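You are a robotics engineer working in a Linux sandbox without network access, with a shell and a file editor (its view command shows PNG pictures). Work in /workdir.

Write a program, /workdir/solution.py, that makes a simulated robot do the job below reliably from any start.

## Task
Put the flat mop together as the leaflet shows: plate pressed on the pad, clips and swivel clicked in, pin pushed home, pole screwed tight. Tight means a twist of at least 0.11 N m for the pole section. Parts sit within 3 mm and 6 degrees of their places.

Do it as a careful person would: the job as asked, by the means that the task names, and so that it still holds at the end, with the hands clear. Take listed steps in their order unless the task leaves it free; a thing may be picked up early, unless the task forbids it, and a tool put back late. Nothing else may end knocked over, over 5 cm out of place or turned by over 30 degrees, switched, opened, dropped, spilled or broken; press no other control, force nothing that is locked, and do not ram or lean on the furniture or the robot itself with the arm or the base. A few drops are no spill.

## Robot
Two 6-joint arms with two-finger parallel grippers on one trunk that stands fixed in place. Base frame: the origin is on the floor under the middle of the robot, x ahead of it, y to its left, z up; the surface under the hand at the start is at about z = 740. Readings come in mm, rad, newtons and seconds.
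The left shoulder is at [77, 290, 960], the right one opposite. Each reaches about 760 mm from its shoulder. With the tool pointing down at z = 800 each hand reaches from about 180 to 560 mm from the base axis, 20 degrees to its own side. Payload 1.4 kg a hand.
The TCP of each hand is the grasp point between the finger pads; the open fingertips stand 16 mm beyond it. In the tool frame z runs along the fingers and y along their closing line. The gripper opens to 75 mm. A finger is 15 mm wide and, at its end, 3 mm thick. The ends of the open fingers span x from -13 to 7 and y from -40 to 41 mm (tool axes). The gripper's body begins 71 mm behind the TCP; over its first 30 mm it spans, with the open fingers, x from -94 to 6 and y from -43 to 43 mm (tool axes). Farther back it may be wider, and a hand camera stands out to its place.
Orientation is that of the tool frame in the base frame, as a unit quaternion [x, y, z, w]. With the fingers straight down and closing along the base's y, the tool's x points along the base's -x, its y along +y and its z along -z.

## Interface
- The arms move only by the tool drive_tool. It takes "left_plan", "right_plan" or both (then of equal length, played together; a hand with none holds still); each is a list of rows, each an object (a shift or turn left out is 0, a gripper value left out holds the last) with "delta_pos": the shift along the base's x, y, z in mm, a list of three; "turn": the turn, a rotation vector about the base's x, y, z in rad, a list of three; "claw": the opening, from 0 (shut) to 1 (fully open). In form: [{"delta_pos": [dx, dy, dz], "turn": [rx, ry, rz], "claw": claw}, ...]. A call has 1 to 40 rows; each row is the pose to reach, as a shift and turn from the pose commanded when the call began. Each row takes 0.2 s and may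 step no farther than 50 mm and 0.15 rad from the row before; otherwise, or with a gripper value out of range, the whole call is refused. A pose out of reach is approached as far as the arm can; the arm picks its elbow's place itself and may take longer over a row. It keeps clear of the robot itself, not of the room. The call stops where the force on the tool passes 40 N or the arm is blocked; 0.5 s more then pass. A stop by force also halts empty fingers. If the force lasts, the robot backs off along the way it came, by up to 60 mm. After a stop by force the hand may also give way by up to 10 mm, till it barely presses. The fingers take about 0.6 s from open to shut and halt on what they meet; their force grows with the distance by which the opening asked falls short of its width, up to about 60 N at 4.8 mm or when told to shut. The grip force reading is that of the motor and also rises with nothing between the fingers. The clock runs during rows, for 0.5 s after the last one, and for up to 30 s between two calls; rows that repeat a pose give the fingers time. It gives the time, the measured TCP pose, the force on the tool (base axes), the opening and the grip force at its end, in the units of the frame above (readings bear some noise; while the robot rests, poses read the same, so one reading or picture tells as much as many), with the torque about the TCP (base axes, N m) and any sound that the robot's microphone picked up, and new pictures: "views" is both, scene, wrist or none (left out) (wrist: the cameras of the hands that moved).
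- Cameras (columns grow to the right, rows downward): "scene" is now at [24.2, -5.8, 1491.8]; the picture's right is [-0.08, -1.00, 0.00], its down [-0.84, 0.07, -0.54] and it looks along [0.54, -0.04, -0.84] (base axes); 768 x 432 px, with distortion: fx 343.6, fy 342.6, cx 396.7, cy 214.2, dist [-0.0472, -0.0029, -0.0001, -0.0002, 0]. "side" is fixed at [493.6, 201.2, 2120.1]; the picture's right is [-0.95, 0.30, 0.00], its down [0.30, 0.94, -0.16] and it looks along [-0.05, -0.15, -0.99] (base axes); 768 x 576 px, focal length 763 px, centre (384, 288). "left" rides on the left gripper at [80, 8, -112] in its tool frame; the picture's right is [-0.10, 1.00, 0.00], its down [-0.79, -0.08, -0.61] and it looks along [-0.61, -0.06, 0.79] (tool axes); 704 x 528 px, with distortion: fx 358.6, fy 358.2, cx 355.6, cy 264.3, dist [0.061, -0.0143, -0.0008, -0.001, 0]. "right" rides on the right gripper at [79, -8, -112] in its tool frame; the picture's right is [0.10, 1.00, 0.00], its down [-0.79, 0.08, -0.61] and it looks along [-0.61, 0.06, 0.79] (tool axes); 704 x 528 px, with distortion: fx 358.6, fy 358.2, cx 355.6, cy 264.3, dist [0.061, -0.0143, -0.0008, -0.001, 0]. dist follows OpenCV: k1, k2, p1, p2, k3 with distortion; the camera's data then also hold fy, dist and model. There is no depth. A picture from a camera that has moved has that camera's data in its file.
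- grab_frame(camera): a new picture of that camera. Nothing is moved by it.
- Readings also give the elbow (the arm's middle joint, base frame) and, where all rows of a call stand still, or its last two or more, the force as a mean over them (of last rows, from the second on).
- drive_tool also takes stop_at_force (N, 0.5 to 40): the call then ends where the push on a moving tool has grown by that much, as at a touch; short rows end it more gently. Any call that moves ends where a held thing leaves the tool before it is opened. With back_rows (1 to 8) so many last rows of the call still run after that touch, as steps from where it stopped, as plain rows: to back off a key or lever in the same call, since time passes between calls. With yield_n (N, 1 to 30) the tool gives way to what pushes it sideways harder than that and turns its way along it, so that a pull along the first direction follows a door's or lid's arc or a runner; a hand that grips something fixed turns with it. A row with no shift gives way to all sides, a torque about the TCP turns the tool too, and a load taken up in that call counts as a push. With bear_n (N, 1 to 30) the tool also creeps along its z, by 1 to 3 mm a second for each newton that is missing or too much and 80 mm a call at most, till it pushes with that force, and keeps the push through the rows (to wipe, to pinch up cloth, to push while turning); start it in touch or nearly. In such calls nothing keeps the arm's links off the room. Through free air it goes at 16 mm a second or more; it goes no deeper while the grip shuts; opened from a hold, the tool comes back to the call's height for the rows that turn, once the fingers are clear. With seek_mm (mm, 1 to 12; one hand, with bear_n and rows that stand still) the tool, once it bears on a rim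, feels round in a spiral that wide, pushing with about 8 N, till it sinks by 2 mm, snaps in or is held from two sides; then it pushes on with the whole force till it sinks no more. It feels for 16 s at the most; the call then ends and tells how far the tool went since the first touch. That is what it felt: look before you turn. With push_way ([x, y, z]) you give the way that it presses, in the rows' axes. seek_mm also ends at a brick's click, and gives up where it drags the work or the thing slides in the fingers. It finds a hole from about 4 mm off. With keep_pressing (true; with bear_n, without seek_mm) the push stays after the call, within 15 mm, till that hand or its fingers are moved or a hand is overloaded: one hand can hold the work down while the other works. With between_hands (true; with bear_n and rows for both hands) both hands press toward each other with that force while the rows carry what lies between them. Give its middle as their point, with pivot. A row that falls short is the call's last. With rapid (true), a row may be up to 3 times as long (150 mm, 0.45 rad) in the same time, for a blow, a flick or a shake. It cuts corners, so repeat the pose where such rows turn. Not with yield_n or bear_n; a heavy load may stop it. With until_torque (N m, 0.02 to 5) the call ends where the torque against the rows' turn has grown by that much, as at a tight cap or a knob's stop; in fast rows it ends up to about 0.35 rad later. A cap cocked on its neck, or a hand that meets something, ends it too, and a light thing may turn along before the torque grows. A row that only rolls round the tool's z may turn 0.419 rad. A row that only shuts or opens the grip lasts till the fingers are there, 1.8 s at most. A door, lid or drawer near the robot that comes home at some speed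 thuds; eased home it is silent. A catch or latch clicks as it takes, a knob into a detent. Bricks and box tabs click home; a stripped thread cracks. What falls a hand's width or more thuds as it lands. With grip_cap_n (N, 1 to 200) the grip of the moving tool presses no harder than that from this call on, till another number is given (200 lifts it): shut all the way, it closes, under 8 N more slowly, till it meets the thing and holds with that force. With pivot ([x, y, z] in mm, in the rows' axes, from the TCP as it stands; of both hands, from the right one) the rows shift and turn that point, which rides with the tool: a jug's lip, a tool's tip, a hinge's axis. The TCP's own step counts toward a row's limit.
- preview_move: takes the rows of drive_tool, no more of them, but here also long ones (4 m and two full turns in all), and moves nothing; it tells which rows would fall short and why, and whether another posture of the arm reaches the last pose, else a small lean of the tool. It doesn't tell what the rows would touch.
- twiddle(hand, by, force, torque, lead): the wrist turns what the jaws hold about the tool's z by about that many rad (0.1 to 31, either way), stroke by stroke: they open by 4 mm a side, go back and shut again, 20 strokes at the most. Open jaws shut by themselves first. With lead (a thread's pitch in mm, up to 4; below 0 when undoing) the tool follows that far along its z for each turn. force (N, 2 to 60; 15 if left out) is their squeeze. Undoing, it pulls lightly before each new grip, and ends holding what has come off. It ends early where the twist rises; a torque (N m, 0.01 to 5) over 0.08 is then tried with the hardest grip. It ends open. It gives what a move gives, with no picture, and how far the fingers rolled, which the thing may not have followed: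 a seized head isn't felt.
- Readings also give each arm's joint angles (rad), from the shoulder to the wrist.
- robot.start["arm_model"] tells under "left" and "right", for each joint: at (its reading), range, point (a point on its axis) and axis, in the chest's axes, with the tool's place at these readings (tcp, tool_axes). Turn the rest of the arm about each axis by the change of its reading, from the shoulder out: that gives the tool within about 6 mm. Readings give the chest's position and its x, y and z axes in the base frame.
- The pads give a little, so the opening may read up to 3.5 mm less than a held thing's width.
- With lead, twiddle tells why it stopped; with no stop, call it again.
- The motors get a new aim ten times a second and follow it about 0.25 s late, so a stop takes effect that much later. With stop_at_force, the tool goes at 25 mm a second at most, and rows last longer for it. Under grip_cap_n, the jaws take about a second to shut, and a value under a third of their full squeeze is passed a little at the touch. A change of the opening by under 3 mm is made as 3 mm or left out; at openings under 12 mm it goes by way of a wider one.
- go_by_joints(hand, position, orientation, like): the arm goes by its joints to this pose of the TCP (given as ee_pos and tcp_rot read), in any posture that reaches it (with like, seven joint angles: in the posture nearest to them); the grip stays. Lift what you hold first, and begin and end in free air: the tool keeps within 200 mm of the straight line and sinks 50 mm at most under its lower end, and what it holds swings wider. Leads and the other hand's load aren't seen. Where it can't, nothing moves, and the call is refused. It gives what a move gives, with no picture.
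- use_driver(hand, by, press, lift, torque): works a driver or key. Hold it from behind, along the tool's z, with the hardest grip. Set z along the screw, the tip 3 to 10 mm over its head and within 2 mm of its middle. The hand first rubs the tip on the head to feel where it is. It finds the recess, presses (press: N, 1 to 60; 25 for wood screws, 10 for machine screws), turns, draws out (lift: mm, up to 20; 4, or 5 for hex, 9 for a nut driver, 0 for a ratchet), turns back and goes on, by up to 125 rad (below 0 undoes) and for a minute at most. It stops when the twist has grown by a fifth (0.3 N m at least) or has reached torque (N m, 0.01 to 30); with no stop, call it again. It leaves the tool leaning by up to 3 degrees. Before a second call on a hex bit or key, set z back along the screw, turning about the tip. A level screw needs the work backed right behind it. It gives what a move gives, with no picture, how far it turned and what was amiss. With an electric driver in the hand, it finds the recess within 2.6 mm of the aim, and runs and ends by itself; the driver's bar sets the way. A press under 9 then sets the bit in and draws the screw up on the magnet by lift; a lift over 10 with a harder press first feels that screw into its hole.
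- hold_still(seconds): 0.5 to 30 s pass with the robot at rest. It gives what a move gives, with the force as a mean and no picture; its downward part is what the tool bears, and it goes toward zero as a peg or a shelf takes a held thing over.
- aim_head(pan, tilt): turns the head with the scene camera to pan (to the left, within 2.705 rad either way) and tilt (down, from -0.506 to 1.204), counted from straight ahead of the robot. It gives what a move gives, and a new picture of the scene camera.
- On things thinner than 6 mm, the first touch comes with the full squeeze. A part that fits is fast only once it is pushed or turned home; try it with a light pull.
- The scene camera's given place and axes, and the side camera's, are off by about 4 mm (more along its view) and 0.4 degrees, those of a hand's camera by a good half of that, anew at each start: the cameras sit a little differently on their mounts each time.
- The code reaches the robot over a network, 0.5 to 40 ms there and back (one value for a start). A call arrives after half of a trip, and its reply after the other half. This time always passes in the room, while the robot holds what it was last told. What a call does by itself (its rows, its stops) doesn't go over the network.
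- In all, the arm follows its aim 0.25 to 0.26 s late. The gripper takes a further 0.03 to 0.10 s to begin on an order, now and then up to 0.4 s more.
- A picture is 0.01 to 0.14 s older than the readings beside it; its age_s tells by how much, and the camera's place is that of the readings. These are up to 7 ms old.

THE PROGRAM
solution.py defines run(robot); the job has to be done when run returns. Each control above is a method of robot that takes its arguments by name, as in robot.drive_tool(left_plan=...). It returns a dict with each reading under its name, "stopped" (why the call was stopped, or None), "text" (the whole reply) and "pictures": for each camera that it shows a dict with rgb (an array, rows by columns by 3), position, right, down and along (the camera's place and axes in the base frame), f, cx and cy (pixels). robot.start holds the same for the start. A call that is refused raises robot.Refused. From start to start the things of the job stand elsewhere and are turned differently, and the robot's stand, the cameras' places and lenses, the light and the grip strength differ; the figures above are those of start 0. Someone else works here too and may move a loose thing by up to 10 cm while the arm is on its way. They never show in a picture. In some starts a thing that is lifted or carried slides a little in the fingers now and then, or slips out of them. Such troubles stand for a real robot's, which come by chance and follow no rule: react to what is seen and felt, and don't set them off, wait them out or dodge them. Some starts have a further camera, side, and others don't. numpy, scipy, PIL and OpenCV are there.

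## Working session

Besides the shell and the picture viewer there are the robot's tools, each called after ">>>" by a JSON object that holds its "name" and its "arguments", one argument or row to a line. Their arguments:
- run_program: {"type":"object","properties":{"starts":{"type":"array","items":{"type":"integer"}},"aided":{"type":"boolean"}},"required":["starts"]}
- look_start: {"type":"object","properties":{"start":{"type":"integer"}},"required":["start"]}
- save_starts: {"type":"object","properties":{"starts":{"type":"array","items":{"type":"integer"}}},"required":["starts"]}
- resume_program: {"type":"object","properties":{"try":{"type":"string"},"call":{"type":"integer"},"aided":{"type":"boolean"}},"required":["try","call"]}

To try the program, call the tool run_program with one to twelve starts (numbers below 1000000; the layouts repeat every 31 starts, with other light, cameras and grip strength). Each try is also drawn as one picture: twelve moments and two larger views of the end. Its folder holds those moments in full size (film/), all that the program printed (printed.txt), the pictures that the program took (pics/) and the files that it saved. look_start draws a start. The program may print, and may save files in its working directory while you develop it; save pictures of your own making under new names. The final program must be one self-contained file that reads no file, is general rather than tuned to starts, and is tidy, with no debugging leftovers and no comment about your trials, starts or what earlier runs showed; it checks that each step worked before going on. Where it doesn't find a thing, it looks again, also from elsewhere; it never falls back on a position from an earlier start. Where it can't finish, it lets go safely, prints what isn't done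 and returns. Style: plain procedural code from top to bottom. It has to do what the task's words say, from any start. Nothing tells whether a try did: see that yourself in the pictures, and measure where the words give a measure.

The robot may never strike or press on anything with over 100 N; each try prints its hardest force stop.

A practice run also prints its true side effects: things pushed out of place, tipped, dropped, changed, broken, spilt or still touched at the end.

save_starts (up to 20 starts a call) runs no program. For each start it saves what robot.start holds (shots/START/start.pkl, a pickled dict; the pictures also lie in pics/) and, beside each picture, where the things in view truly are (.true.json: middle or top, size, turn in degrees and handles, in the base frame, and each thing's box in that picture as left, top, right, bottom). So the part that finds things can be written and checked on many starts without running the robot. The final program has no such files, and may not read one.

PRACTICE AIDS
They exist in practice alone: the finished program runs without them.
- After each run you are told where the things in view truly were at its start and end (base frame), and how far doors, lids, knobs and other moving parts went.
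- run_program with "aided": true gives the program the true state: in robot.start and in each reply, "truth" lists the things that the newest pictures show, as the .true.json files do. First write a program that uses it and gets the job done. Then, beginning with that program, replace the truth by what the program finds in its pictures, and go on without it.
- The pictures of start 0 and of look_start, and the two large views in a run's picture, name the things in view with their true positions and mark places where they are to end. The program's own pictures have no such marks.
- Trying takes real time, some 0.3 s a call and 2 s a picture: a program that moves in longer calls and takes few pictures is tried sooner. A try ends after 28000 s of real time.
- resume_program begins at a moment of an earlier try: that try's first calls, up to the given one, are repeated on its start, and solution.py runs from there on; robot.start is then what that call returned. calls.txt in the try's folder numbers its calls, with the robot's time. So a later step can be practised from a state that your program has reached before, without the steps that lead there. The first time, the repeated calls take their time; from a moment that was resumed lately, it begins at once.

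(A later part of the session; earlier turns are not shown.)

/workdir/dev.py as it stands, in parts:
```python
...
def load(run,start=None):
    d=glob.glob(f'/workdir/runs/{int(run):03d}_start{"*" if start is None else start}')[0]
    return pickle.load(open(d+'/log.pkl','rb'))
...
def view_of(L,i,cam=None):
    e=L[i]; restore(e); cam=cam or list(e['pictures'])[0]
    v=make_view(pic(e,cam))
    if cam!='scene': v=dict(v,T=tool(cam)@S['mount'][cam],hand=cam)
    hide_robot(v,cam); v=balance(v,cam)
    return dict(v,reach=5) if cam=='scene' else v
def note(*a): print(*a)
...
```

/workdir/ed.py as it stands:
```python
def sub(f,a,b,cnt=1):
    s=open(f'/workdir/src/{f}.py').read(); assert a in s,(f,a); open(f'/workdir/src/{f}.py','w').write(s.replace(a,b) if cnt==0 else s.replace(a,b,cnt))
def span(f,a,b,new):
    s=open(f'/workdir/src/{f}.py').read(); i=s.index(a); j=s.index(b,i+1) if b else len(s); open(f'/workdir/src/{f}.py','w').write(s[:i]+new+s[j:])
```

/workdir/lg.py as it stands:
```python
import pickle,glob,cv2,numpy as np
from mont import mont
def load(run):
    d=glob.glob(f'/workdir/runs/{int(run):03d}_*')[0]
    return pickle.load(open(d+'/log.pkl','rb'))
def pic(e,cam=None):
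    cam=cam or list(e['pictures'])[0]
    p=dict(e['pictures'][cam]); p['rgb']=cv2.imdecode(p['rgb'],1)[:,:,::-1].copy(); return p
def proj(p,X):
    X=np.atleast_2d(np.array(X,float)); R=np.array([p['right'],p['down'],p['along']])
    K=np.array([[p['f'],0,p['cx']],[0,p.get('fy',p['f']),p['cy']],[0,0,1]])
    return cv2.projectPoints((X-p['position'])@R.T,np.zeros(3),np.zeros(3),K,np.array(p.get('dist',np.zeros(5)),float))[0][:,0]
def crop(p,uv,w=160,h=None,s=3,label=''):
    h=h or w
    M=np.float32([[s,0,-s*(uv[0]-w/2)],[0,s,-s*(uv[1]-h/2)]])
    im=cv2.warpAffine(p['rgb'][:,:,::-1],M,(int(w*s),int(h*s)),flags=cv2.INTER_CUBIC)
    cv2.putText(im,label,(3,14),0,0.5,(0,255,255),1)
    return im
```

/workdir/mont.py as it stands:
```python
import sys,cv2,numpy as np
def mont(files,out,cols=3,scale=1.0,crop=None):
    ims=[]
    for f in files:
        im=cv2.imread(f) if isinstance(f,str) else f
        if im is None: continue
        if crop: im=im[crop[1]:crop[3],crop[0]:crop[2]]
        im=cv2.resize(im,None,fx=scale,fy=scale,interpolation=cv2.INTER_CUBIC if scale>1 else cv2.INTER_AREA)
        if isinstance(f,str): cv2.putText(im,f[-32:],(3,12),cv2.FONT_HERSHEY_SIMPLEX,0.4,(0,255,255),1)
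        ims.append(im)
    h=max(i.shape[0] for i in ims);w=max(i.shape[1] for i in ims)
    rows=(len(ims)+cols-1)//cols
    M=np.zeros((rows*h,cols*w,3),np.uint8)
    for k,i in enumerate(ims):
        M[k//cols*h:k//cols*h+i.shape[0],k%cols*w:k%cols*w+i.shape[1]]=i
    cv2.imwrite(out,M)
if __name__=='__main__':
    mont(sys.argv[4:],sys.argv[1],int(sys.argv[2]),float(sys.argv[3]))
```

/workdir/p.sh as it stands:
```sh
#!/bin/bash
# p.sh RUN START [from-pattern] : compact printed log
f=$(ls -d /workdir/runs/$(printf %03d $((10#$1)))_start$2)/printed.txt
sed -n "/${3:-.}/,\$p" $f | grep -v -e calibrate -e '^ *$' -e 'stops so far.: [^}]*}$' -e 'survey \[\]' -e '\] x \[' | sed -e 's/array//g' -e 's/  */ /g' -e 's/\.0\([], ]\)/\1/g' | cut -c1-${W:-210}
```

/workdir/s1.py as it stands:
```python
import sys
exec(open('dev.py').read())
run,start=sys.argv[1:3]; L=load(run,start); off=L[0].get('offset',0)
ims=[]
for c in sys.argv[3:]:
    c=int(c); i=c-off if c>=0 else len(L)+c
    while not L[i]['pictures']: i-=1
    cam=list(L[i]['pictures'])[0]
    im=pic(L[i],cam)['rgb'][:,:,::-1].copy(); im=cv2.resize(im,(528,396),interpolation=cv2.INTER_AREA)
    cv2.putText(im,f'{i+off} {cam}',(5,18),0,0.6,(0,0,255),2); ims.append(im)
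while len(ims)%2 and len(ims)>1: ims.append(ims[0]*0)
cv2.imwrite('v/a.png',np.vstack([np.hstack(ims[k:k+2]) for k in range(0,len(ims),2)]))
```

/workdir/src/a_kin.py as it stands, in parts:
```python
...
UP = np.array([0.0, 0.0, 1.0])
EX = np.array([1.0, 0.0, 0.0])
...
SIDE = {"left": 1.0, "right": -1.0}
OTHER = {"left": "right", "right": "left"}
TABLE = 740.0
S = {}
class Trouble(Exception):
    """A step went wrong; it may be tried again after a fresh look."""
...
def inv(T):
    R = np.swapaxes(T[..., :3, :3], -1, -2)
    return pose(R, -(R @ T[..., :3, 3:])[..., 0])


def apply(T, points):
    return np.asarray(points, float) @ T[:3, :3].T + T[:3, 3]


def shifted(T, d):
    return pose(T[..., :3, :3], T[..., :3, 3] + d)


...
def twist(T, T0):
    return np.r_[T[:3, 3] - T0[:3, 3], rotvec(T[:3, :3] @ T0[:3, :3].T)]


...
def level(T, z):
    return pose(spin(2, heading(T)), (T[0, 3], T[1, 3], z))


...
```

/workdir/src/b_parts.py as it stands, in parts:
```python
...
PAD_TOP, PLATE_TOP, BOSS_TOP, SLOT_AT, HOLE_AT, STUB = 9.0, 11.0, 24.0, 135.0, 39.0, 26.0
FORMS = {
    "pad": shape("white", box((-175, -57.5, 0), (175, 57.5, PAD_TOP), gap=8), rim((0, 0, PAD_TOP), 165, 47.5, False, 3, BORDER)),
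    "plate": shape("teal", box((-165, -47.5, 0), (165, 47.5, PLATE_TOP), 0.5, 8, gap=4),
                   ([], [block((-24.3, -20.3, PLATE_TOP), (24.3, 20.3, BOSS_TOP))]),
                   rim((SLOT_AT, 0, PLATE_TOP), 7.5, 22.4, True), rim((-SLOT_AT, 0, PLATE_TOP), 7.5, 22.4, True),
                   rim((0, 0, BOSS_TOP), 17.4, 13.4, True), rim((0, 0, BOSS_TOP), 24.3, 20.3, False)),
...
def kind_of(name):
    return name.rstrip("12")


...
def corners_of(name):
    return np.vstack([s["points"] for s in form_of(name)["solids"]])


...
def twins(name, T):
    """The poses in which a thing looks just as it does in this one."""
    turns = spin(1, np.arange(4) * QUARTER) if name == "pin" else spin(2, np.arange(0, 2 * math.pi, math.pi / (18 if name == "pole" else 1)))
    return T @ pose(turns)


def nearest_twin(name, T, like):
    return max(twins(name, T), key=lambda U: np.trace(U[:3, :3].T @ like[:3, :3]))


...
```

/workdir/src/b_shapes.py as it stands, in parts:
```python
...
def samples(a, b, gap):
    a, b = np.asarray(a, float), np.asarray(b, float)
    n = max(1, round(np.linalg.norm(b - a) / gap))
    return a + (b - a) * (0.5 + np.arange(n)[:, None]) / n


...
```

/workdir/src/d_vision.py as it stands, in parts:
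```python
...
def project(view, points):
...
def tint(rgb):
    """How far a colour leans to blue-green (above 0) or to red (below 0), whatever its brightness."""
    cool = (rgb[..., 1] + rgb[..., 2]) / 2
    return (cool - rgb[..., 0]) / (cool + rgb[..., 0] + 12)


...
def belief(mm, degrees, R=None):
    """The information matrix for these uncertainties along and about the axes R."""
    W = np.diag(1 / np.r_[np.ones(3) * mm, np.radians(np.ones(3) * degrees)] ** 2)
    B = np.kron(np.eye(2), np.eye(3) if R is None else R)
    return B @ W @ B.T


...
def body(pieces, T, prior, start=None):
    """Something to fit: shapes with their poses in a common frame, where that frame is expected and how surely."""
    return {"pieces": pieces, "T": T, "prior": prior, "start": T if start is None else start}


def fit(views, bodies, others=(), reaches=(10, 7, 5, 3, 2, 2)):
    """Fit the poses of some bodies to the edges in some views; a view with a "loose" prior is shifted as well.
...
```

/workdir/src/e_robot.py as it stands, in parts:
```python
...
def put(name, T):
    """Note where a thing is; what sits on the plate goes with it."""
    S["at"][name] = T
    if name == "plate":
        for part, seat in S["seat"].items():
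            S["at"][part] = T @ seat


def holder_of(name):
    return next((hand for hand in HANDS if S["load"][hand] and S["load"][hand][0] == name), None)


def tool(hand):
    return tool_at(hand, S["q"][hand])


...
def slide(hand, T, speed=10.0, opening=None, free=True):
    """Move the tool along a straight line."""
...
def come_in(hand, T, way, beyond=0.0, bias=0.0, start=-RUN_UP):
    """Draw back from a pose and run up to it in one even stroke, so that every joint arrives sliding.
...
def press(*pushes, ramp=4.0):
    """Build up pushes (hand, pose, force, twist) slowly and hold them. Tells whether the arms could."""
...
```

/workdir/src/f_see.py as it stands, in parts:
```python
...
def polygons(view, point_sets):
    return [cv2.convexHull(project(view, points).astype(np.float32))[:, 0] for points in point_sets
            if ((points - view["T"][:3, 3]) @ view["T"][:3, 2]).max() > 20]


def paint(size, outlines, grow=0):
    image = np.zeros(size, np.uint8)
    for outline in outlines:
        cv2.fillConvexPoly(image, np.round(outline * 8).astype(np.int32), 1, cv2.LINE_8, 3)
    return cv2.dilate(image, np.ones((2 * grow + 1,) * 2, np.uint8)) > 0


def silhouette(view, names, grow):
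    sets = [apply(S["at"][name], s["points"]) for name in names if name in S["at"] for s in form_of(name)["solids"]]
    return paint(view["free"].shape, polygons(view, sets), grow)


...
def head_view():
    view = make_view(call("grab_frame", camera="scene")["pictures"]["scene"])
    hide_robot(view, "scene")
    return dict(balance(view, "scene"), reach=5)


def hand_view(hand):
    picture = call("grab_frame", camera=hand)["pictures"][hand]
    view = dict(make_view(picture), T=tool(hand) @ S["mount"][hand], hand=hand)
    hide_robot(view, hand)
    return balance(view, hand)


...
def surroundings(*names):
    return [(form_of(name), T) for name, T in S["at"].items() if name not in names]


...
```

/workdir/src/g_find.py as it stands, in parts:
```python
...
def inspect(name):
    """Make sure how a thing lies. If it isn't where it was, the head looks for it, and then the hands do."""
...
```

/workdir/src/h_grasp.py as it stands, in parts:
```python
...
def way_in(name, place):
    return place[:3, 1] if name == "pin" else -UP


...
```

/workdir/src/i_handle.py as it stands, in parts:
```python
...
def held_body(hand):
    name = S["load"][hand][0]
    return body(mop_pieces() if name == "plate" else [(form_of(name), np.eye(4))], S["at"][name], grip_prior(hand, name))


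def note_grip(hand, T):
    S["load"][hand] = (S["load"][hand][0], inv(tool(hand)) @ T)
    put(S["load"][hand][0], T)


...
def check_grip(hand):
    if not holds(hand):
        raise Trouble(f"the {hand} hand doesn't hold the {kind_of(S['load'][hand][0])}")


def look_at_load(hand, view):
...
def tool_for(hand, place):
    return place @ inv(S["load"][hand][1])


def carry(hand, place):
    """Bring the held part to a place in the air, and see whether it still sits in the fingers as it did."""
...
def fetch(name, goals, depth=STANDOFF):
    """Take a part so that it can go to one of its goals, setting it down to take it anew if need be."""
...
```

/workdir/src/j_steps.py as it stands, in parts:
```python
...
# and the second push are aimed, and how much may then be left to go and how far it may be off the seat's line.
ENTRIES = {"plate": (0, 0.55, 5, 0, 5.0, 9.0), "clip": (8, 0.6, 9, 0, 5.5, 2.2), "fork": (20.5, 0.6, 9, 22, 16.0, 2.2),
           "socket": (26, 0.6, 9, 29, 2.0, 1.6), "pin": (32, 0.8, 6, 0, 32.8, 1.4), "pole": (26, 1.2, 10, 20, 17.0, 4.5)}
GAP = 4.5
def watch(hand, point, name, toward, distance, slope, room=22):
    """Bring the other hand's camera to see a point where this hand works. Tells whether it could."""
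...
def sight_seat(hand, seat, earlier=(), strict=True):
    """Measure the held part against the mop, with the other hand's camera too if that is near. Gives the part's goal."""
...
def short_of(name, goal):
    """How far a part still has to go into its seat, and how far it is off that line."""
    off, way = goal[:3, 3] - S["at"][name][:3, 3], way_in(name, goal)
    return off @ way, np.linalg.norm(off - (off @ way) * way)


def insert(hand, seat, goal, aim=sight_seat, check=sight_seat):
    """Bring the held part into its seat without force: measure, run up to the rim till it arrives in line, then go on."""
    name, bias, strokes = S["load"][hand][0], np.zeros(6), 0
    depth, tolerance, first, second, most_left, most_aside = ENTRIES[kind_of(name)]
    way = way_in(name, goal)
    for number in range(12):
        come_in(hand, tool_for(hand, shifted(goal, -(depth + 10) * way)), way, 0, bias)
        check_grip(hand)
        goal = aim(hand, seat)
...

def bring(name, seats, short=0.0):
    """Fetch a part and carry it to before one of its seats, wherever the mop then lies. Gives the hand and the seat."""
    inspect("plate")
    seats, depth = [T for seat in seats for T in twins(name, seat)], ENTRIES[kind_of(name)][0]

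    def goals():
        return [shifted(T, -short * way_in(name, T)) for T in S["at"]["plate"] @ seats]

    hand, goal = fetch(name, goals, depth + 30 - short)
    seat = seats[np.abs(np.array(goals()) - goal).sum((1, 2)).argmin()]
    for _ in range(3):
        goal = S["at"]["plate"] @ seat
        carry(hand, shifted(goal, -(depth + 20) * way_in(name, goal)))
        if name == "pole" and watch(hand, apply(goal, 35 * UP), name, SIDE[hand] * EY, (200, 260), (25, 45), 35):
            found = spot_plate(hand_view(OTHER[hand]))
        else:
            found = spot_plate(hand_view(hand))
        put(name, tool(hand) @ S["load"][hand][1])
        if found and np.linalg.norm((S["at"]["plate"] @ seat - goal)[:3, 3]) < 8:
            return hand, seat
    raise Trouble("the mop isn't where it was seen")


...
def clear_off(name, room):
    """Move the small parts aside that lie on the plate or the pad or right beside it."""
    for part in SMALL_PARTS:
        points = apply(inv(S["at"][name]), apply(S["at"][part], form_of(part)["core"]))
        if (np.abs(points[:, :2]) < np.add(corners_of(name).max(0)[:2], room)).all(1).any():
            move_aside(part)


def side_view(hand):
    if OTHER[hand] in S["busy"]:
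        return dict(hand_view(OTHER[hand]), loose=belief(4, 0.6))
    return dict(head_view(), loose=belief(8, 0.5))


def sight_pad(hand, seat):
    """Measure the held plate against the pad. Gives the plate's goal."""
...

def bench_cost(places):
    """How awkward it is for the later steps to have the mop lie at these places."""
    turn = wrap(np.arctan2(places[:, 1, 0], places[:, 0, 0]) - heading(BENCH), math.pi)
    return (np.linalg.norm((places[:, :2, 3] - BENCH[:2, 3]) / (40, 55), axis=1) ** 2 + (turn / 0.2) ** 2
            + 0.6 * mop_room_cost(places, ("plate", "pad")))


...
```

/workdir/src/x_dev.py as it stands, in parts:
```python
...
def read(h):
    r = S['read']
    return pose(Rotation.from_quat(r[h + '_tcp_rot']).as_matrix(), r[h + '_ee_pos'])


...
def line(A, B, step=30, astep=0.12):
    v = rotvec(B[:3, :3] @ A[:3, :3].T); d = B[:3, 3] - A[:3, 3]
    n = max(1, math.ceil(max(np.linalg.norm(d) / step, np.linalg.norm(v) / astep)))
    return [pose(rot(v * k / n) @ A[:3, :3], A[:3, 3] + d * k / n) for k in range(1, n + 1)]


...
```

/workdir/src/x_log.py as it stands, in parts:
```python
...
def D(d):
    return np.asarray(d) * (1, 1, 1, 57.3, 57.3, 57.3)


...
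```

View /workdir/v/a.png

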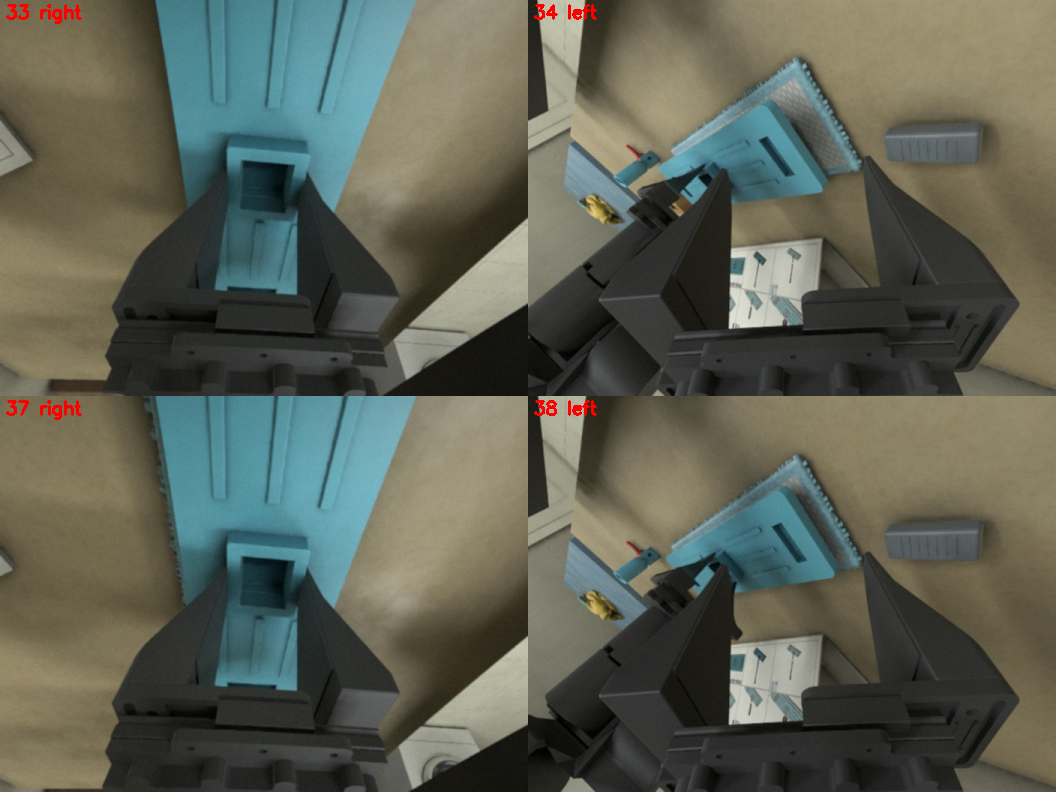

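```bash
cd /workdir; cat viz.py; cat > t33.py <<'E'
exec(open('dev.py').read())
L=load(35,13)
ims=[]
for i in (34,38,134,143):
    v=view_of(L,i)
    r=fit([dict(v,loose=belief(4,0.6))],[body([(FORMS['plate'],np.eye(4))],S['at']['plate'],belief(3,1))],[],(16,12,9,7,5,3,2,2))
    c=project(v,S['at']['plate'][None,:3,3])[0]
    im=np.clip(v['rgb'][:,:,::-1]*1.2,0,255).astype(np.uint8)
    print(i,c, list(L[i]['pictures']))
    ims.append(cv2.resize(im[60:300,170:490] if i<100 else im[100:340,170:490],None,fx=2.2,fy=2.2,interpolation=cv2.INTER_CUBIC))
cv2.imwrite('v/a.png',np.vstack([np.hstack(ims[:2]),np.hstack(ims[2:])]))
E
python3 t33.py
```

```text
def draw(view, items, s=2, centre=None, size=None, label='', found=True):
    h, w = view['free'].shape
    if centre is None: centre, size = (w / 2, h / 2), (w, h)
    o = np.array(centre) - np.array(size) / 2
    M = np.float32([[s, 0, -s * o[0]], [0, s, -s * o[1]]])
    img = view['rgb'].copy(); img[view['free'] == 0, 0] += 30
    im = cv2.warpAffine(np.clip(img[:, :, ::-1], 0, 255).astype(np.uint8), M, (int(size[0] * s), int(size[1] * s)), flags=cv2.INTER_CUBIC)
    for it in items:
        form, T = it[:2]
        X, uv, n, k, _ = visible_edges(view, form, T, it[2] if len(it) > 2 else ())
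        if not len(X): continue
        off, q = find_edges(view, form['colour'], uv, n, k, 3)
        for a, b, c in zip(uv, off, q):
            col = (0, 255, 0) if c > 0.3 and abs(b) < 0.8 else (0, 255, 255) if c > 0.3 else (255, 0, 255)
            cv2.circle(im, tuple(np.round((a - o) * s * 8).astype(int)), 8, col, -1, cv2.LINE_AA, 3)
    cv2.putText(im, label, (3, 14), 0, 0.5, (0, 255, 255), 1)
    return im
34 [256.54 230.14] ['left']
38 [268.91 219.44] ['left']
134 [249.26 213.33] ['left']
143 [247.81 211.22] ['left']
```

View /workdir/v/a.png

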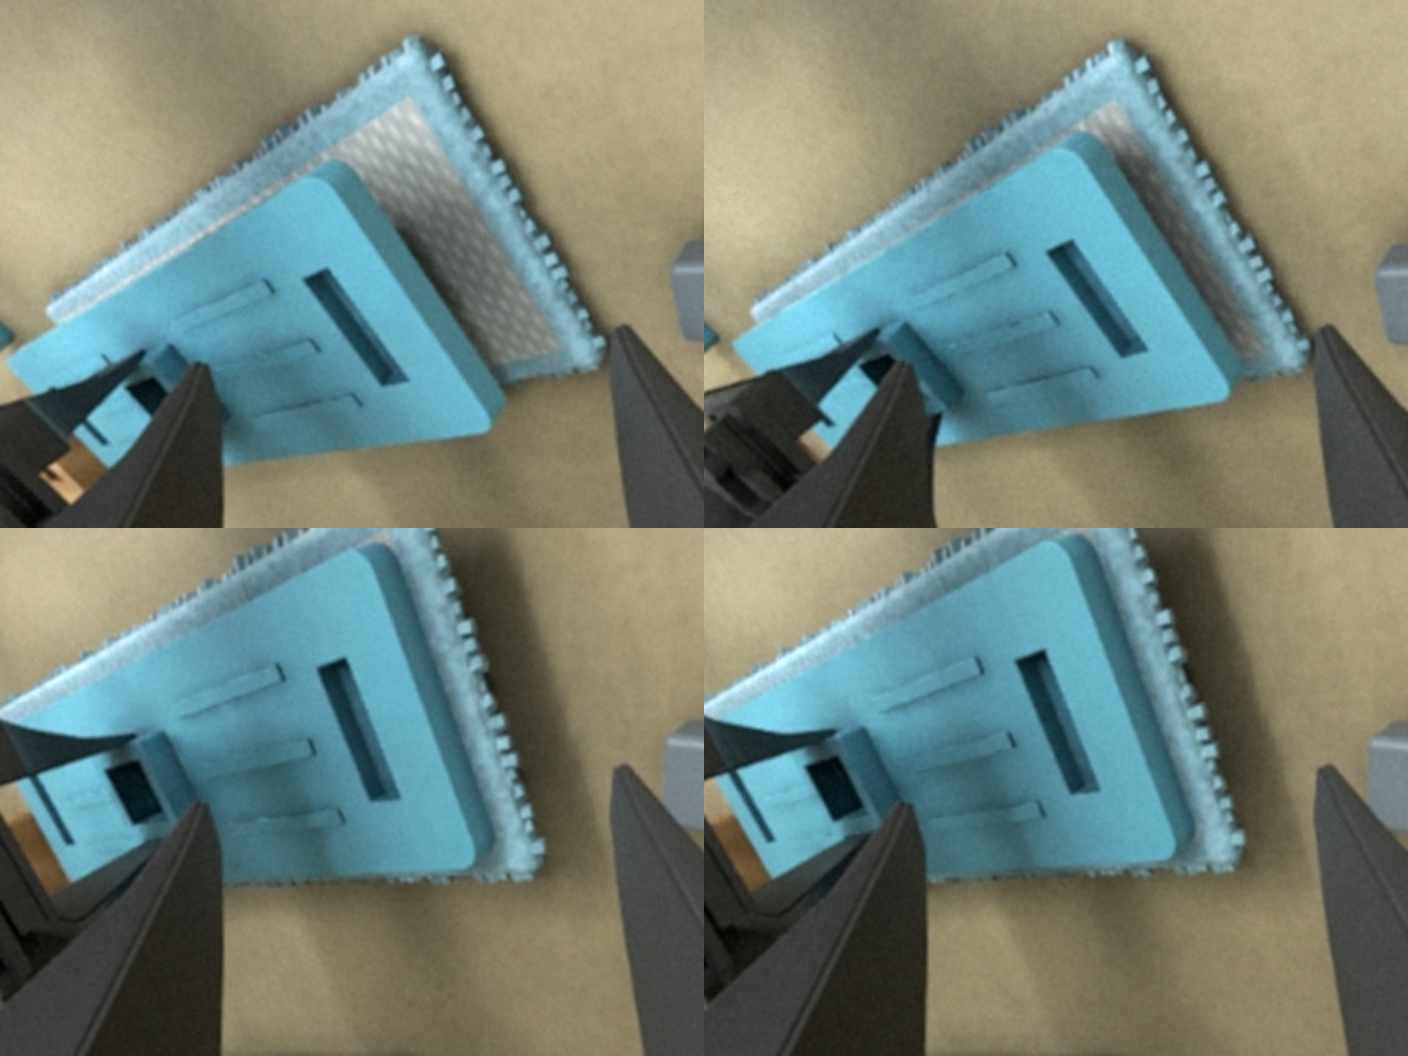

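```bash
cd /workdir; cp -r src src_bak2; cat > ed10.py <<'E'
from ed import *
span('j_steps','def insert(hand','def bring(','''def line_up(hand, target, gap, tolerance, bias):
    """Run up to a gap before a target, stroke after stroke, till the held part arrives in line. Gives the tool's pose and the bias."""
    name = S["load"][hand][0]
    T = tool_for(hand, shifted(target, -gap * way_in(name, target)))
    for k in range(10):
        lack = come_in(hand, T, way_in(name, target), 0, bias)
        note('stroke', k, (S['at'][name] - target)[:3, 3])
        if short_of(name, target)[1] < tolerance + 0.08 * k:
            break
        bias = bias + lack / min(k + (2.5 if bias.any() else 1.5), 3)
    return T, bias


def insert(hand, seat, goal, aim=sight_seat):
    """Bring the held part into its seat without force: measure, line up before the rim, go on, and see that it went in."""
    name, bias = S["load"][hand][0], np.zeros(6)
    depth, tolerance, first, second, most_left, most_aside = ENTRIES[kind_of(name)]
    way = way_in(name, goal)
    for number in range(12):
        come_in(hand, tool_for(hand, shifted(goal, -(depth + 10) * way)), way, 0, bias)
        check_grip(hand)
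        target = shifted(aim(hand, seat), np.cross(way, S["rng"].normal(0, min(0.9, 0.25 * number), 3)))
        T, bias = line_up(hand, target, depth + GAP, tolerance, bias)
        for start, beyond in ((0, GAP + first), (GAP + first, GAP + second))[:1 + (second > 0)]:
            come_in(hand, T, way, beyond, bias, start)
            note('went on', (S['at'][name] - target)[:3, 3])
            goal = sight_seat(hand, seat)
            left, aside = short_of(name, goal)
            if left > depth - 2.5:
                break
        note('insert', name, number, round(left, 1), round(aside, 1), S['force'][hand])
        if left < most_left and aside < most_aside:
            return goal
    raise Trouble(f"the {kind_of(name)} doesn't go into its place")


''')
sub('j_steps','''ENTRIES = {"plate": (0, 0.55, 5, 0, 5.0, 9.0), "clip": (8, 0.6, 9, 0, 5.5, 2.2), "fork": (20.5, 0.6, 9, 22, 16.0, 2.2),
           "socket": (26, 0.6, 9, 29, 2.0, 1.6), "pin": (32, 0.8, 6, 0, 32.8, 1.4), "pole": (26, 1.2, 10, 20, 17.0, 4.5)}''',
'''ENTRIES = {"clip": (8, 0.6, 9, 0, 5.5, 2.2), "fork": (20.5, 0.6, 9, 22, 16.0, 2.2), "socket": (26, 0.6, 9, 29, 2.0, 1.6),
           "pin": (32, 0.8, 6, 0, 32.8, 1.4), "pole": (26, 1.2, 10, 20, 17.0, 4.5)}''')
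span('j_steps','def side_view(hand','def bench_cost(','''def pad_views(hand):
    """Views of the held plate over the pad, from both sides of the end that the other hand can get at."""
    pad, views = S["at"]["pad"], []
    end = pad[:3, 0] * np.sign(pad[1, 0] * SIDE[OTHER[hand]])
    for side in (-0.8, 0.8):
        if watch(hand, pad[:3, 3] + 125 * end + 15 * UP, "plate", side * EX - end, (220, 300), (35, 55), 30):
            views.append(dict(hand_view(OTHER[hand]), loose=belief(4, 0.6)))
    return views or [dict(head_view(), loose=belief(8, 0.5))]


def pad_has_gone(hand, seat, views):
    """Tell whether the table shows where the pad lay under the lifted plate."""
    plate = fit(views, [dict(held_body(hand), prior=belief(0.5, 0.5))], surroundings("plate", "pad"), (16, 12, 9, 7, 5, 3, 2, 2))[0]["T"]
    points = apply(S["at"]["pad"], [(x, y, PAD_TOP) for x in np.linspace(-170, 170, 69) for y in np.linspace(-52, 52, 22)])
    tints = []
    for view in views:
        covered = paint(view["free"].shape, polygons(view, [apply(plate @ inv(seat), corners_of("pad") * (1.03, 1.09, 2.2))]))
        image = np.where(covered | (view["free"] == 0), np.nan, tint(view["rgb"]))
        tints += list(cv2.remap(image, project(view, points)[None].astype(np.float32), None, cv2.INTER_NEAREST, borderValue=np.nan)[0])
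    note('lifted', np.isfinite(tints).sum(), np.nanpercentile(tints, (10, 50, 90)), truly('pad', 'plate'))
    return np.isfinite(tints).sum() > 20 and np.nanmedian(tints) < -0.03


def land_plate(hand, seat, views):
    """Measure the held plate against the pad, line it up and bring it down till it just touches."""
    pad = body([(FORMS["pad"], np.eye(4))], S["at"]["pad"], belief((4, 4, 1.5), (0.3, 0.3, 1.5)))
    plate, pad = fit([hand_view(hand), *views], [held_body(hand), pad], surroundings("plate", "pad"), (16, 12, 9, 7, 5, 3, 2, 2))
    note('pad', len(views), round(plate['score'], 2), round(pad['score'], 2), round(pad['count']), D(twist(plate['T'], pad['T'] @ seat)), truly('pad', 'plate'))
    if pad["score"] < 0.25 or plate["score"] < 0.35:
        raise Trouble("the pad isn't where it was seen")
    note_grip(hand, plate["T"])
    put("pad", pad["T"])
    goal, bias = pad["T"] @ seat, np.zeros(6)
    for gap in (9.0, GAP, GAP, GAP, GAP):
        T, bias = line_up(hand, goal, gap, 0.55 if gap == GAP else 1.2, bias)
        look_at_load(hand, hand_view(hand))
        left, aside = short_of("plate", goal)
        if aside < 0.9 and left < GAP + 2:
            break
    come_in(hand, T, -UP, left + 1, bias, 0)
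    note('went on', left, (S['at']['plate'] - goal)[:3, 3])


def lay_plate():
    """Set the plate on the pad and press it, till the pad comes up with it."""
    clear_off("plate", 8)
    clear_off("pad", 12)
    touched = np.linalg.norm((S["at"]["plate"] - S["at"]["pad"])[:2, 3]) < 40
    if not touched:
        inspect("pad")
    hand, goal = fetch("plate", lambda: twins("plate", shifted(level(S["at"]["pad"], TABLE), PAD_TOP * UP)))
    seat, pressed = inv(level(S["at"]["pad"], TABLE)) @ goal, False
    carry(hand, shifted(goal, 32 * UP))
    for force in (26, 32, 36, 36, None):
        views = pad_views(hand)
        stuck = touched and pad_has_gone(hand, seat, views)
        if stuck and pressed:
            S["seat"]["pad"] = inv(seat)
            return put("plate", S["at"]["plate"])
        if force:
            if stuck:
                come_in(hand, tool_for(hand, S["at"]["pad"] @ seat), -UP, 1.0)
            else:
                land_plate(hand, seat, views)
            T, touched = tool(hand), True
            pressed = press((hand, T, -force * UP), ramp=6)
            press((hand, T, 0 * UP), ramp=8)
            slide(hand, shifted(T, 34 * UP), free=False)
            check_grip(hand)
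    raise Trouble("the pad doesn't stick to the plate")


''')
E
python3 ed10.py; grep -n "def way_in" -A6 src/*.py | head -20
cat > t34.py <<'E'
exec(open('dev.py').read())
for f in ('i_handle','j_steps'): exec(open(f'src/{f}.py').read())
truly=lambda *a:''
for st,calls in ((13,(34,69,119,134,143)),(7,(36,49,58)),(12,(65,84,93)),(1,(34,47,56))):
    L=load(35,st)
    for i in calls:
        v=view_of(L,i); hand=holder_of('plate')
        seat=inv(level(S['at']['pad'],TABLE))@nearest_twin('plate',shifted(level(S['at']['pad'],TABLE),PAD_TOP*UP),S['at']['plate'])
        print(st,i,pad_has_gone(hand,seat,[dict(v,loose=belief(4,0.6))]))
    del L
E
python3 t34.py
```

```text
src/h_grasp.py:86:def way_in(name, place):
src/h_grasp.py-87-    return place[:3, 1] if name == "pin" else -UP
src/h_grasp.py-88-
src/h_grasp.py-89-
src/h_grasp.py-90-def tool_tilts(name, place):
src/h_grasp.py-91-    return np.arccos(np.clip(-(place @ GRASPS[kind_of(name)]["T"])[:, 2, 2], -1, 1))
src/h_grasp.py-92-
lifted 66 [0.01 0.04 0.16] 
13 34 False
lifted 44 [0.13 0.16 0.17] 
13 69 False
lifted 44 [0.13 0.15 0.15] 
13 119 False
lifted 22 [-0.09 -0.08 -0.06] 
13 134 True
lifted 22 [-0.09 -0.08 -0.07] 
13 143 True
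lifted 0 [nan nan nan] 
7 36 False
lifted 0 [nan nan nan] 
7 49 False
lifted 0 [nan nan nan] 
7 58 False
lifted 111 [0.13 0.15 0.17] 
12 65 False
lifted 2 [0.15 0.16 0.17] 
12 84 False
lifted 0 [nan nan nan] 
12 93 False
lifted 15 [0.15 0.16 0.17] 
1 34 False
lifted 0 [nan nan nan] 
1 47 False
lifted 0 [nan nan nan] 
1 56 False
numpy/lib/_nanfunctions_impl.py:1406: RuntimeWarning: All-NaN slice encountered
  return _nanquantile_unchecked(
```

```bash
cd /workdir; W=260 ./p.sh 35 7 'STEP pole stood' | head -30; cat src/h_grasp.py
```

```text
[318 t=567] STEP pole stood in the socket
[323 t=578] spot pole (0.95, 92, 9, ([ 2.79, -4.08, 2.15, -0.53, -0.3 , -0.1 ]))
[323 t=578] plan pole right final 28 tilts [60.4 60. ] [404.57 59.44 835.5 ]
[325 t=582] spot pole (0.87, 49, 9, ([-1.99, 0.96, -2.55, 0.12, -0.29, 0.08]))
[327 t=585] spot pole (0.61, 35, 9, ([ 0.99, -1.41, -1.81, -0.02, 0.1 , -0.07]))
[329 t=592] at grasp [ 1.14 -0.86 1.03 -0.05 0.07 -0.08]
[332 t=596] load pole 0.47 15 [-27.12 6.54 59.53 -1.25 -16.78 1.1 ]
[332 t=596] TROUBLE out of the right arm's reach
[337 t=605] REPLY drive_tool None {'heard': 'thud'}
[338 t=607] REPLY drive_tool None {'heard': 'thud'}
[341 t=612] look round {'leaflet': 0.93, 'holder': 0.75, 'pole': 0} {'pole'}
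[341 t=612] STEP pole stood in the socket
[350 t=638] examine pole 3 None <socket [404, 53, 819] 73 0> <section [600, -736, 14] -93 90>
[352 t=646] look round {'leaflet': 0.92, 'holder': 0.75, 'pole': 0} {'pole'}
[358 t=662] examine pole 3 None <socket [404, 53, 819] 73 0> <section [600, -736, 14] -93 90>
[361 t=675] hunt pole [ 620. -260. 765.] None
[363 t=677] hunt pole [ 620. -160. 765.] None
[365 t=679] hunt pole [ 620. -360. 765.] None
[367 t=681] hunt pole [ 460. -240. 765.] None
[369 t=686] hunt pole [460. -20. 765.] (0.27, 0.0)
[371 t=691] hunt pole [ 500. -420. 765.] None
[373 t=696] hunt pole [640. -60. 765.] None
[375 t=700] hunt pole [ 660. -480. 765.] None
[378 t=708] hunt pole [580. 220. 765.] None
[381 t=716] hunt pole [ 360. -260. 765.] None
[383 t=720] hunt pole [ 680. -260. 765.] None
[386 t=728] hunt pole [360. 300. 765.] None
[388 t=731] hunt pole [620. 440. 765.] None
[390 t=733] hunt pole [400. 500. 765.] None
[392 t=736] hunt pole [360. 100. 765.] None


# ---------------------------------------------------------------- choosing grasps
# A pinch is a point of a part for the fingertips, a closing line, the width there, and its cost for the
# last move and for carrying. A grasp is a pinch with the tool turned somehow about the closing line.

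ROUND = [spin(2, a) @ EX for a in np.arange(0, math.pi - 0.01, math.pi / 12)]
PINCHES = {
    "plate": [((0, 0, z), axis, width, cost, cost) for z, cost in ((21, 0), (22.5, 0.3), (24, 0.7)) for axis, width in ((EX, 48.6), (EY, 40.6))],
    "clip": [((0, 0, z), axis, width, cost + more, cost + more) for z, cost in ((18, 0), (19.5, 0.3), (21, 0.7), (14, 0.2), (11, 0.5))
             for axis, width, more in ((EX, 26, 0), (EY, 62, 0.8))],
    "fork": [((0, 0, 35), EY, 26, 0, 0), ((0, 0, 24), EX, 34, 0.6, 0.6), ((0, 0, 17), EX, 34, 9, 0.1)]
    + [((0, y, z), EX, 34, 9, 0.3) for y in (-4, 4) for z in (15, 20)],
    "socket": [((0, 0, z), axis, 29, cost + 2.5 * axis[1] ** 2, cost) for z, cost in ((57, 0), (68, 0.4)) for axis in ROUND],
    "pin": [((0, -12, 0) + side * lift, np.cross(EY, side), 16, cost, cost) for side in (UP, -UP, EX, -EX)
            for lift, cost in ((1, 0.4), (2.5, 0), (4.5, 0.5))],
    "pole": [((0, 0, 239), axis, 28, 0, 0) for axis in ROUND],
}
IDEAL_TILT = {"plate": 0.1, "clip": 0.0, "fork": 0.1, "socket": 0.5, "pin": 0.6, "pole": 1.08}
STANDOFF, SPARE, RELAY = 45.0, 22.0, 1.5
BENCH = pose(spin(2, 1.22), (405, 20, TABLE + PAD_TOP))


def grasp_table(kind):
    rows = [(pose(frame(np.cross(axis, (0, 0, 1) if abs(axis[2]) < 0.5 else EY), s * np.asarray(axis)) @ spin(1, a), point)
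             @ pose(None, (0, 0, -7)), width, last, carry)
            for point, axis, width, last, carry in PINCHES[kind] for s in (1, -1)
            for a in np.radians(np.arange(0, 360, 10 if kind in ("socket", "pole") else 5))]
    return dict(zip(("T", "width", "last", "carry"), map(np.array, zip(*rows))))


GRASPS = {kind: grasp_table(kind) for kind in PINCHES}


def open_for(width):
    return min(75.0, width + SPARE)


def floor_under(name, place):
    """The table's height as the cameras have it round a part: no higher than the part's lowest point."""
    return max(TABLE - 5, min(TABLE, place[2, 3] - foot_of(name, place[:3, :3])))


def grasp_costs(hand, name, place, among, depth=None):
    """What it costs to have these grasps on a part at this place (inf where they can't be had or left).

    With a depth, the place is a seat that the part is pushed into from so far.
    """
    table, cost = GRASPS[kind_of(name)], np.full(len(GRASPS[kind_of(name)]["T"]), np.inf)
    way = way_in(name, place) if depth else -UP
    index = np.flatnonzero(among)
    T = place @ table["T"][index]
    index, T = index[T[:, 2, 2] < 0.1], T[T[:, 2, 2] < 0.1]
    q, ok = joints_for(hand, T, 0.07)
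    index, T, q = index[ok], T[ok], q[ok]
    back, ok = joints_for(hand, shifted(T, -STANDOFF * T[:, :3, 2]), 0.02)
    ok &= joints_for(hand, shifted(T, -(depth or STANDOFF) * way), 0.02)[1]
    before, floor = dict(S["at"]), floor_under(name, place)
    put(name, place)
    for width in np.unique(table["width"][index[ok]]):
        some = np.flatnonzero(ok & (table["width"][index] == width))
        for postures, opening, skip in ((q, open_for(width), ()), (q, width, (name,)), ((2 * q + back) / 3, open_for(width), ()),
                                        (back, open_for(width), ())):
            if len(some):
                some = some[clearance(hand, postures[some], opening, None, skip, floor, OTHER[hand] not in S["busy"]) > 1.0]
        margin = np.minimum(q[some] - Q_LOW, Q_HIGH - q[some])
        cost[index[some]] = 2 * np.exp(-margin / 0.15).sum(1) + 12 * np.maximum(0, 1.2 - q[some, 2]) ** 2 + 0.1 * np.abs(q[some, 5])
        if depth and name not in ("socket", "pole"):
            cost[index[some]] += 1.2 * np.maximum(0, softness(hand, q[some], way) - 3.2)
        if depth and name == "pole":
            cost[index[some]] += np.maximum(0, 2.1 - stroke_of(hand, T[some], place[:3, 3])) * 4
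    S["at"] = before
    return cost


def orbit(T, point, angles):
    """Tool poses turned clockwise, as seen from above, about the upright line through a point."""
    return pose(None, point) @ pose(spin(2, -np.asarray(angles))) @ pose(None, -point) @ T[..., None, :, :]


def stroke_of(hand, T, point):
    """How far the tool can go clockwise round a point from these poses."""
    return 0.1 * np.cumprod(joints_for(hand, orbit(T, point, np.arange(0.1, 3.0, 0.1)), 0.1)[1], -1).sum(-1)


def way_in(name, place):
    return place[:3, 1] if name == "pin" else -UP


def tool_tilts(name, place):
    return np.arccos(np.clip(-(place @ GRASPS[kind_of(name)]["T"])[:, 2, 2], -1, 1))


def goal_costs(name, goals, depth):
    """For each hand and grasp: what the rest of the way costs, and the place to go to next."""
    table, onward = GRASPS[kind_of(name)], {}
    for hand in HANDS:
        costs = np.array([grasp_costs(hand, name, goal, table["last"] < 5, depth) + table["last"]
                          + 3 * np.abs(tool_tilts(name, goal) - IDEAL_TILT[kind_of(name)]) for goal in goals])
        onward[hand] = costs.min(0), np.array(goals)[costs.argmin(0)]
    return onward


def free_spots(name, count=7):
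    """Places on the table, well apart from each other, where a part may be set down for a while."""
    grid = np.array([(x, y, TABLE + 12) for x in range(230, 560, 20) for y in range(-480, 481, 20)], float)
    things = obstacles((name,))[1:]
    room = gaps(grid[:, None], np.zeros(1), things, 130.0)
    cost = 3 * np.maximum(0, 1 - room / 110) + np.abs(grid[:, 0] - 350) / 200 + np.abs(np.abs(grid[:, 1]) - 230) / 400
    cost += 4 * np.maximum(0, 1 - table_margin(grid) / 140) + S["rng"].uniform(0, 0.2, len(grid))
    cost[(room < 45) | (table_margin(grid) < 45) | kept_free(grid)] = np.inf
    spots = []
    for _ in range(count):
        if np.isfinite(cost.min()):
            spots.append((grid[cost.argmin()], cost.min()))
            cost[np.linalg.norm(grid - spots[-1][0], axis=1) < 110] = np.inf
    return spots


def mop_room_cost(places, skip):
    """How tight it would be for the plate at these places (inf where there is no room)."""
    grid = np.array([(x, y, 3) for x in np.linspace(-170, 170, 12) for y in (-52, 0, 52)])
    points = grid @ places[:, :3, :3].transpose(0, 2, 1) + places[:, None, :3, 3]
    room, margin = gaps(points, np.full(len(grid), 6.0), obstacles(skip), 70.0), table_margin(points).min(1)
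    return np.where((room > 12) & (margin > 0), 6 * (1 - room / 70) ** 2 + 20 * np.maximum(0, 1 - margin / 25), np.inf)


def kept_free(points):
    """Which points lie where the mop is to be put together."""
    return (np.abs(apply(inv(BENCH), points)[:, :2]) < (215, 100)).all(1)


def handling_costs(hand, name, place, among):
    return grasp_costs(hand, name, place, among) + np.maximum(0, tool_tilts(name, place) - 0.5) * (name != "pole")


def by_relay(name, onward, rests, wanted):
    """The costs of the wanted grasps if the part is set down on a free spot and taken anew for the way onward."""
    carry = GRASPS[kind_of(name)]["carry"]
    result = {hand: (np.full(len(carry), np.inf), np.tile(np.eye(4), (len(carry), 1, 1))) for hand in HANDS}
    turns = [spin(2, yaw) @ R for R in rests for yaw in np.arange(0, 2 * math.pi, math.pi / (2 if name == "socket" and R[2, 2] > 0.9 else 6))]
    for point, spot_cost in free_spots(name):
        for place in (resting(name, R, point) for R in turns):
            then = min((cost + carry + handling_costs(hand, name, place, cost < cost.min() + 3)).min()
                       for hand, (cost, _) in onward.items()) if onward else 0.0
            for hand in HANDS:
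                cost, places = result[hand]
                least = then + 0.5 * spot_cost + RELAY
                total = least + handling_costs(hand, name, place, wanted[hand] & (least < cost))
                places[total < cost] = place
                np.minimum(cost, total, out=cost)
    return result


def cheapest(here, onward):
    return min((((here[hand] + cost).min(), hand, (here[hand] + cost).argmin(), places[(here[hand] + cost).argmin()])
                for hand, (cost, places) in onward.items()), key=lambda choice: choice[0])


def pick_costs(name):
    carry = GRASPS[kind_of(name)]["carry"]
    here = {hand: handling_costs(hand, name, S["at"][name], np.isfinite(carry)) + carry for hand in HANDS}
    least = min(cost.min() for cost in here.values())
    return here, {hand: cost < least + 5 for hand, cost in here.items()}


def plan(name, goals, depth=STANDOFF):
    """How to take a part next: (hand, grasp, where to, whether that is its goal)."""
    (here, good), at_goal = pick_costs(name), goal_costs(name, goals, depth)
    ideal = min(cost.min() for cost, _ in at_goal.values())
    if not np.isfinite(ideal):
        raise Trouble(f"the place of the {kind_of(name)} is out of reach")
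    direct = best = cheapest(here, at_goal)
    standing, lying = [spin(0, QUARTER * (name == "pole"))], [R for R in rests_of(name) if abs(R[2, 2]) < 0.1 and name != "pin"]
    if best[0] > ideal + min(cost.min() for cost in here.values()) + RELAY + 1 and name != "plate":
        best = min(best, cheapest(here, by_relay(name, at_goal, standing, good)), key=lambda choice: choice[0])
        if best[0] > ideal + 12:
            once = by_relay(name, at_goal, standing, dict.fromkeys(HANDS, np.ones(len(here["left"]), bool)))
            onward = {hand: (np.minimum(at_goal[hand][0], once[hand][0]), None) for hand in HANDS}
            best = min(best, cheapest(here, by_relay(name, onward, lying or standing, good)), key=lambda choice: choice[0])
    if not np.isfinite(best[0]):
        raise Trouble(f"the {kind_of(name)} can't be taken as it lies")
    return *best[1:], best is direct
```

```bash
cd /workdir; cat > ed11.py <<'E'
from ed import *
span('j_steps','def pad_has_gone(','def bench_cost(','''def sight_pad(hand, views):
    """Measure the held plate against the pad. Tells whether the pad lies on the table under it."""
    pad = body([(FORMS["pad"], np.eye(4))], S["at"]["pad"], belief((4, 4, 1.5), (0.3, 0.3, 1.5)))
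    plate, pad = fit([hand_view(hand), *views], [held_body(hand), pad], surroundings("plate", "pad"), (16, 12, 9, 7, 5, 3, 2, 2))
    note('pad', len(views), round(plate['score'], 2), round(pad['score'], 2), round(pad['count']), D(twist(plate['T'], nearest_twin('plate', shifted(pad['T'], 9 * UP), plate['T']))), truly('pad', 'plate'))
    if plate["score"] < 0.35:
        raise Trouble("the plate doesn't sit well in the fingers")
    note_grip(hand, plate["T"])
    if pad["score"] > 0.2:
        put("pad", pad["T"])
    return pad["score"] > 0.2


def pad_hangs_on(views):
    """Tell whether the pad's border shows round the lifted plate."""
    border = np.vstack([samples((-170, s * 52.5, 0), (170, s * 52.5, 0), 6) for s in (1, -1)]
                       + [samples((s * 170, -52.5, 0), (s * 170, 52.5, 0), 3) for s in (1, -1)])
    tints = []
    for view in views:
        image = np.where(silhouette(view, ["plate"], 1) | (view["free"] == 0), np.nan, tint(view["rgb"]))
        pixels = project(view, apply(S["at"]["plate"], border))[None].astype(np.float32)
        tints += [value for value in cv2.remap(image, pixels, None, cv2.INTER_NEAREST, borderValue=np.nan)[0] if np.isfinite(value)]
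    note('lifted', len(tints), tints and np.percentile(tints, (10, 50, 90)))
    return len(tints) > 10 and np.median(tints) > 0


def land_plate(hand, goal):
    """Line the plate up over the pad and bring it down till it just touches."""
    bias = np.zeros(6)
    for gap in (9.0, GAP, GAP, GAP, GAP):
        T, bias = line_up(hand, goal, gap, 0.55 if gap == GAP else 1.2, bias)
        look_at_load(hand, hand_view(hand))
        left, aside = short_of("plate", goal)
        if aside < 0.9 and left < GAP + 2:
            break
    come_in(hand, T, -UP, left + 1, bias, 0)
    note('went on', left, (S['at']['plate'] - goal)[:3, 3])


def lay_plate():
    """Set the plate on the pad and press it, till the pad comes up with it."""
    clear_off("plate", 8)
    clear_off("pad", 12)
    if np.linalg.norm((S["at"]["plate"] - S["at"]["pad"])[:2, 3]) > 40:
        inspect("pad")
    hand, goal = fetch("plate", lambda: twins("plate", shifted(level(S["at"]["pad"], TABLE), PAD_TOP * UP)))
    seat, pressed = inv(level(S["at"]["pad"], TABLE)) @ goal, False
    carry(hand, shifted(goal, 32 * UP))
    for force in (26, 32, 36, 36, None):
        views = pad_views(hand)
        lying = sight_pad(hand, views)
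        if not lying and not pad_hangs_on(views):
            raise Trouble("the pad isn't where it was seen")
        if pressed and not lying:
            S["seat"]["pad"] = inv(seat)
            return put("plate", S["at"]["plate"])
        if force:
            land_plate(hand, S["at"]["pad"] @ seat)
            T = tool(hand)
            pressed = press((hand, T, -force * UP), ramp=6)
            press((hand, T, 0 * UP), ramp=8)
            slide(hand, shifted(T, 34 * UP), free=False)
            check_grip(hand)
    raise Trouble("the pad doesn't stick to the plate")


''')
E
python3 ed11.py; grep -n "def samples" -A4 src/b_shapes.py
cat > t34.py <<'E'
exec(open('dev.py').read())
for f in ('i_handle','j_steps'): exec(open(f'src/{f}.py').read())
truly=lambda *a:''
for st,calls in ((13,(34,69,119,134,143)),(7,(36,49,58)),(12,(65,84,93)),(1,(34,47,56))):
    L=load(35,st)
    for i in calls:
        v=view_of(L,i); hand=holder_of('plate')
        v=dict(v,loose=belief(4,0.6))
        pad = body([(FORMS["pad"], np.eye(4))], S["at"]["pad"], belief((4, 4, 1.5), (0.3, 0.3, 1.5)))
        plate,pad=fit([v],[held_body(hand),pad],surroundings("plate", "pad"), (16, 12, 9, 7, 5, 3, 2, 2))
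        note_grip(hand,plate['T'])
        print(st,i,round(pad['score'],2),end=' '); pad_hangs_on([v])
    del L
E
python3 t34.py; python3 s1.py 35 7 325 327 332 341
```

```text
19:def samples(a, b, gap):
20-    a, b = np.asarray(a, float), np.asarray(b, float)
21-    n = max(1, round(np.linalg.norm(b - a) / gap))
22-    return a + (b - a) * (0.5 + np.arange(n)[:, None]) / n
23-
13 34 0.6 lifted 95 [-0.07  0.06  0.15]
13 69 0.32 lifted 86 [-0.03  0.13  0.16]
13 119 0.94 lifted 95 [-0.07  0.1   0.13]
13 134 0.05 lifted 92 [0.12 0.15 0.16]
13 143 0.02 lifted 91 [0.13 0.15 0.16]
7 36 0.94 lifted 95 [-0.08  0.03  0.04]
7 49 0.0 lifted 95 [0.15 0.17 0.18]
7 58 0.0 lifted 95 [0.15 0.17 0.18]
12 65 0.78 lifted 95 [-0.07  0.03  0.04]
12 84 0.86 lifted 95 [-0.07  0.02  0.03]
12 93 0.0 lifted 95 [0.14 0.15 0.17]
1 34 0.85 lifted 89 [-0.07  0.03  0.05]
1 47 0.79 lifted 93 [-0.06  0.03  0.05]
1 56 0.84 lifted 94 [-0.06  0.03  0.04]
```

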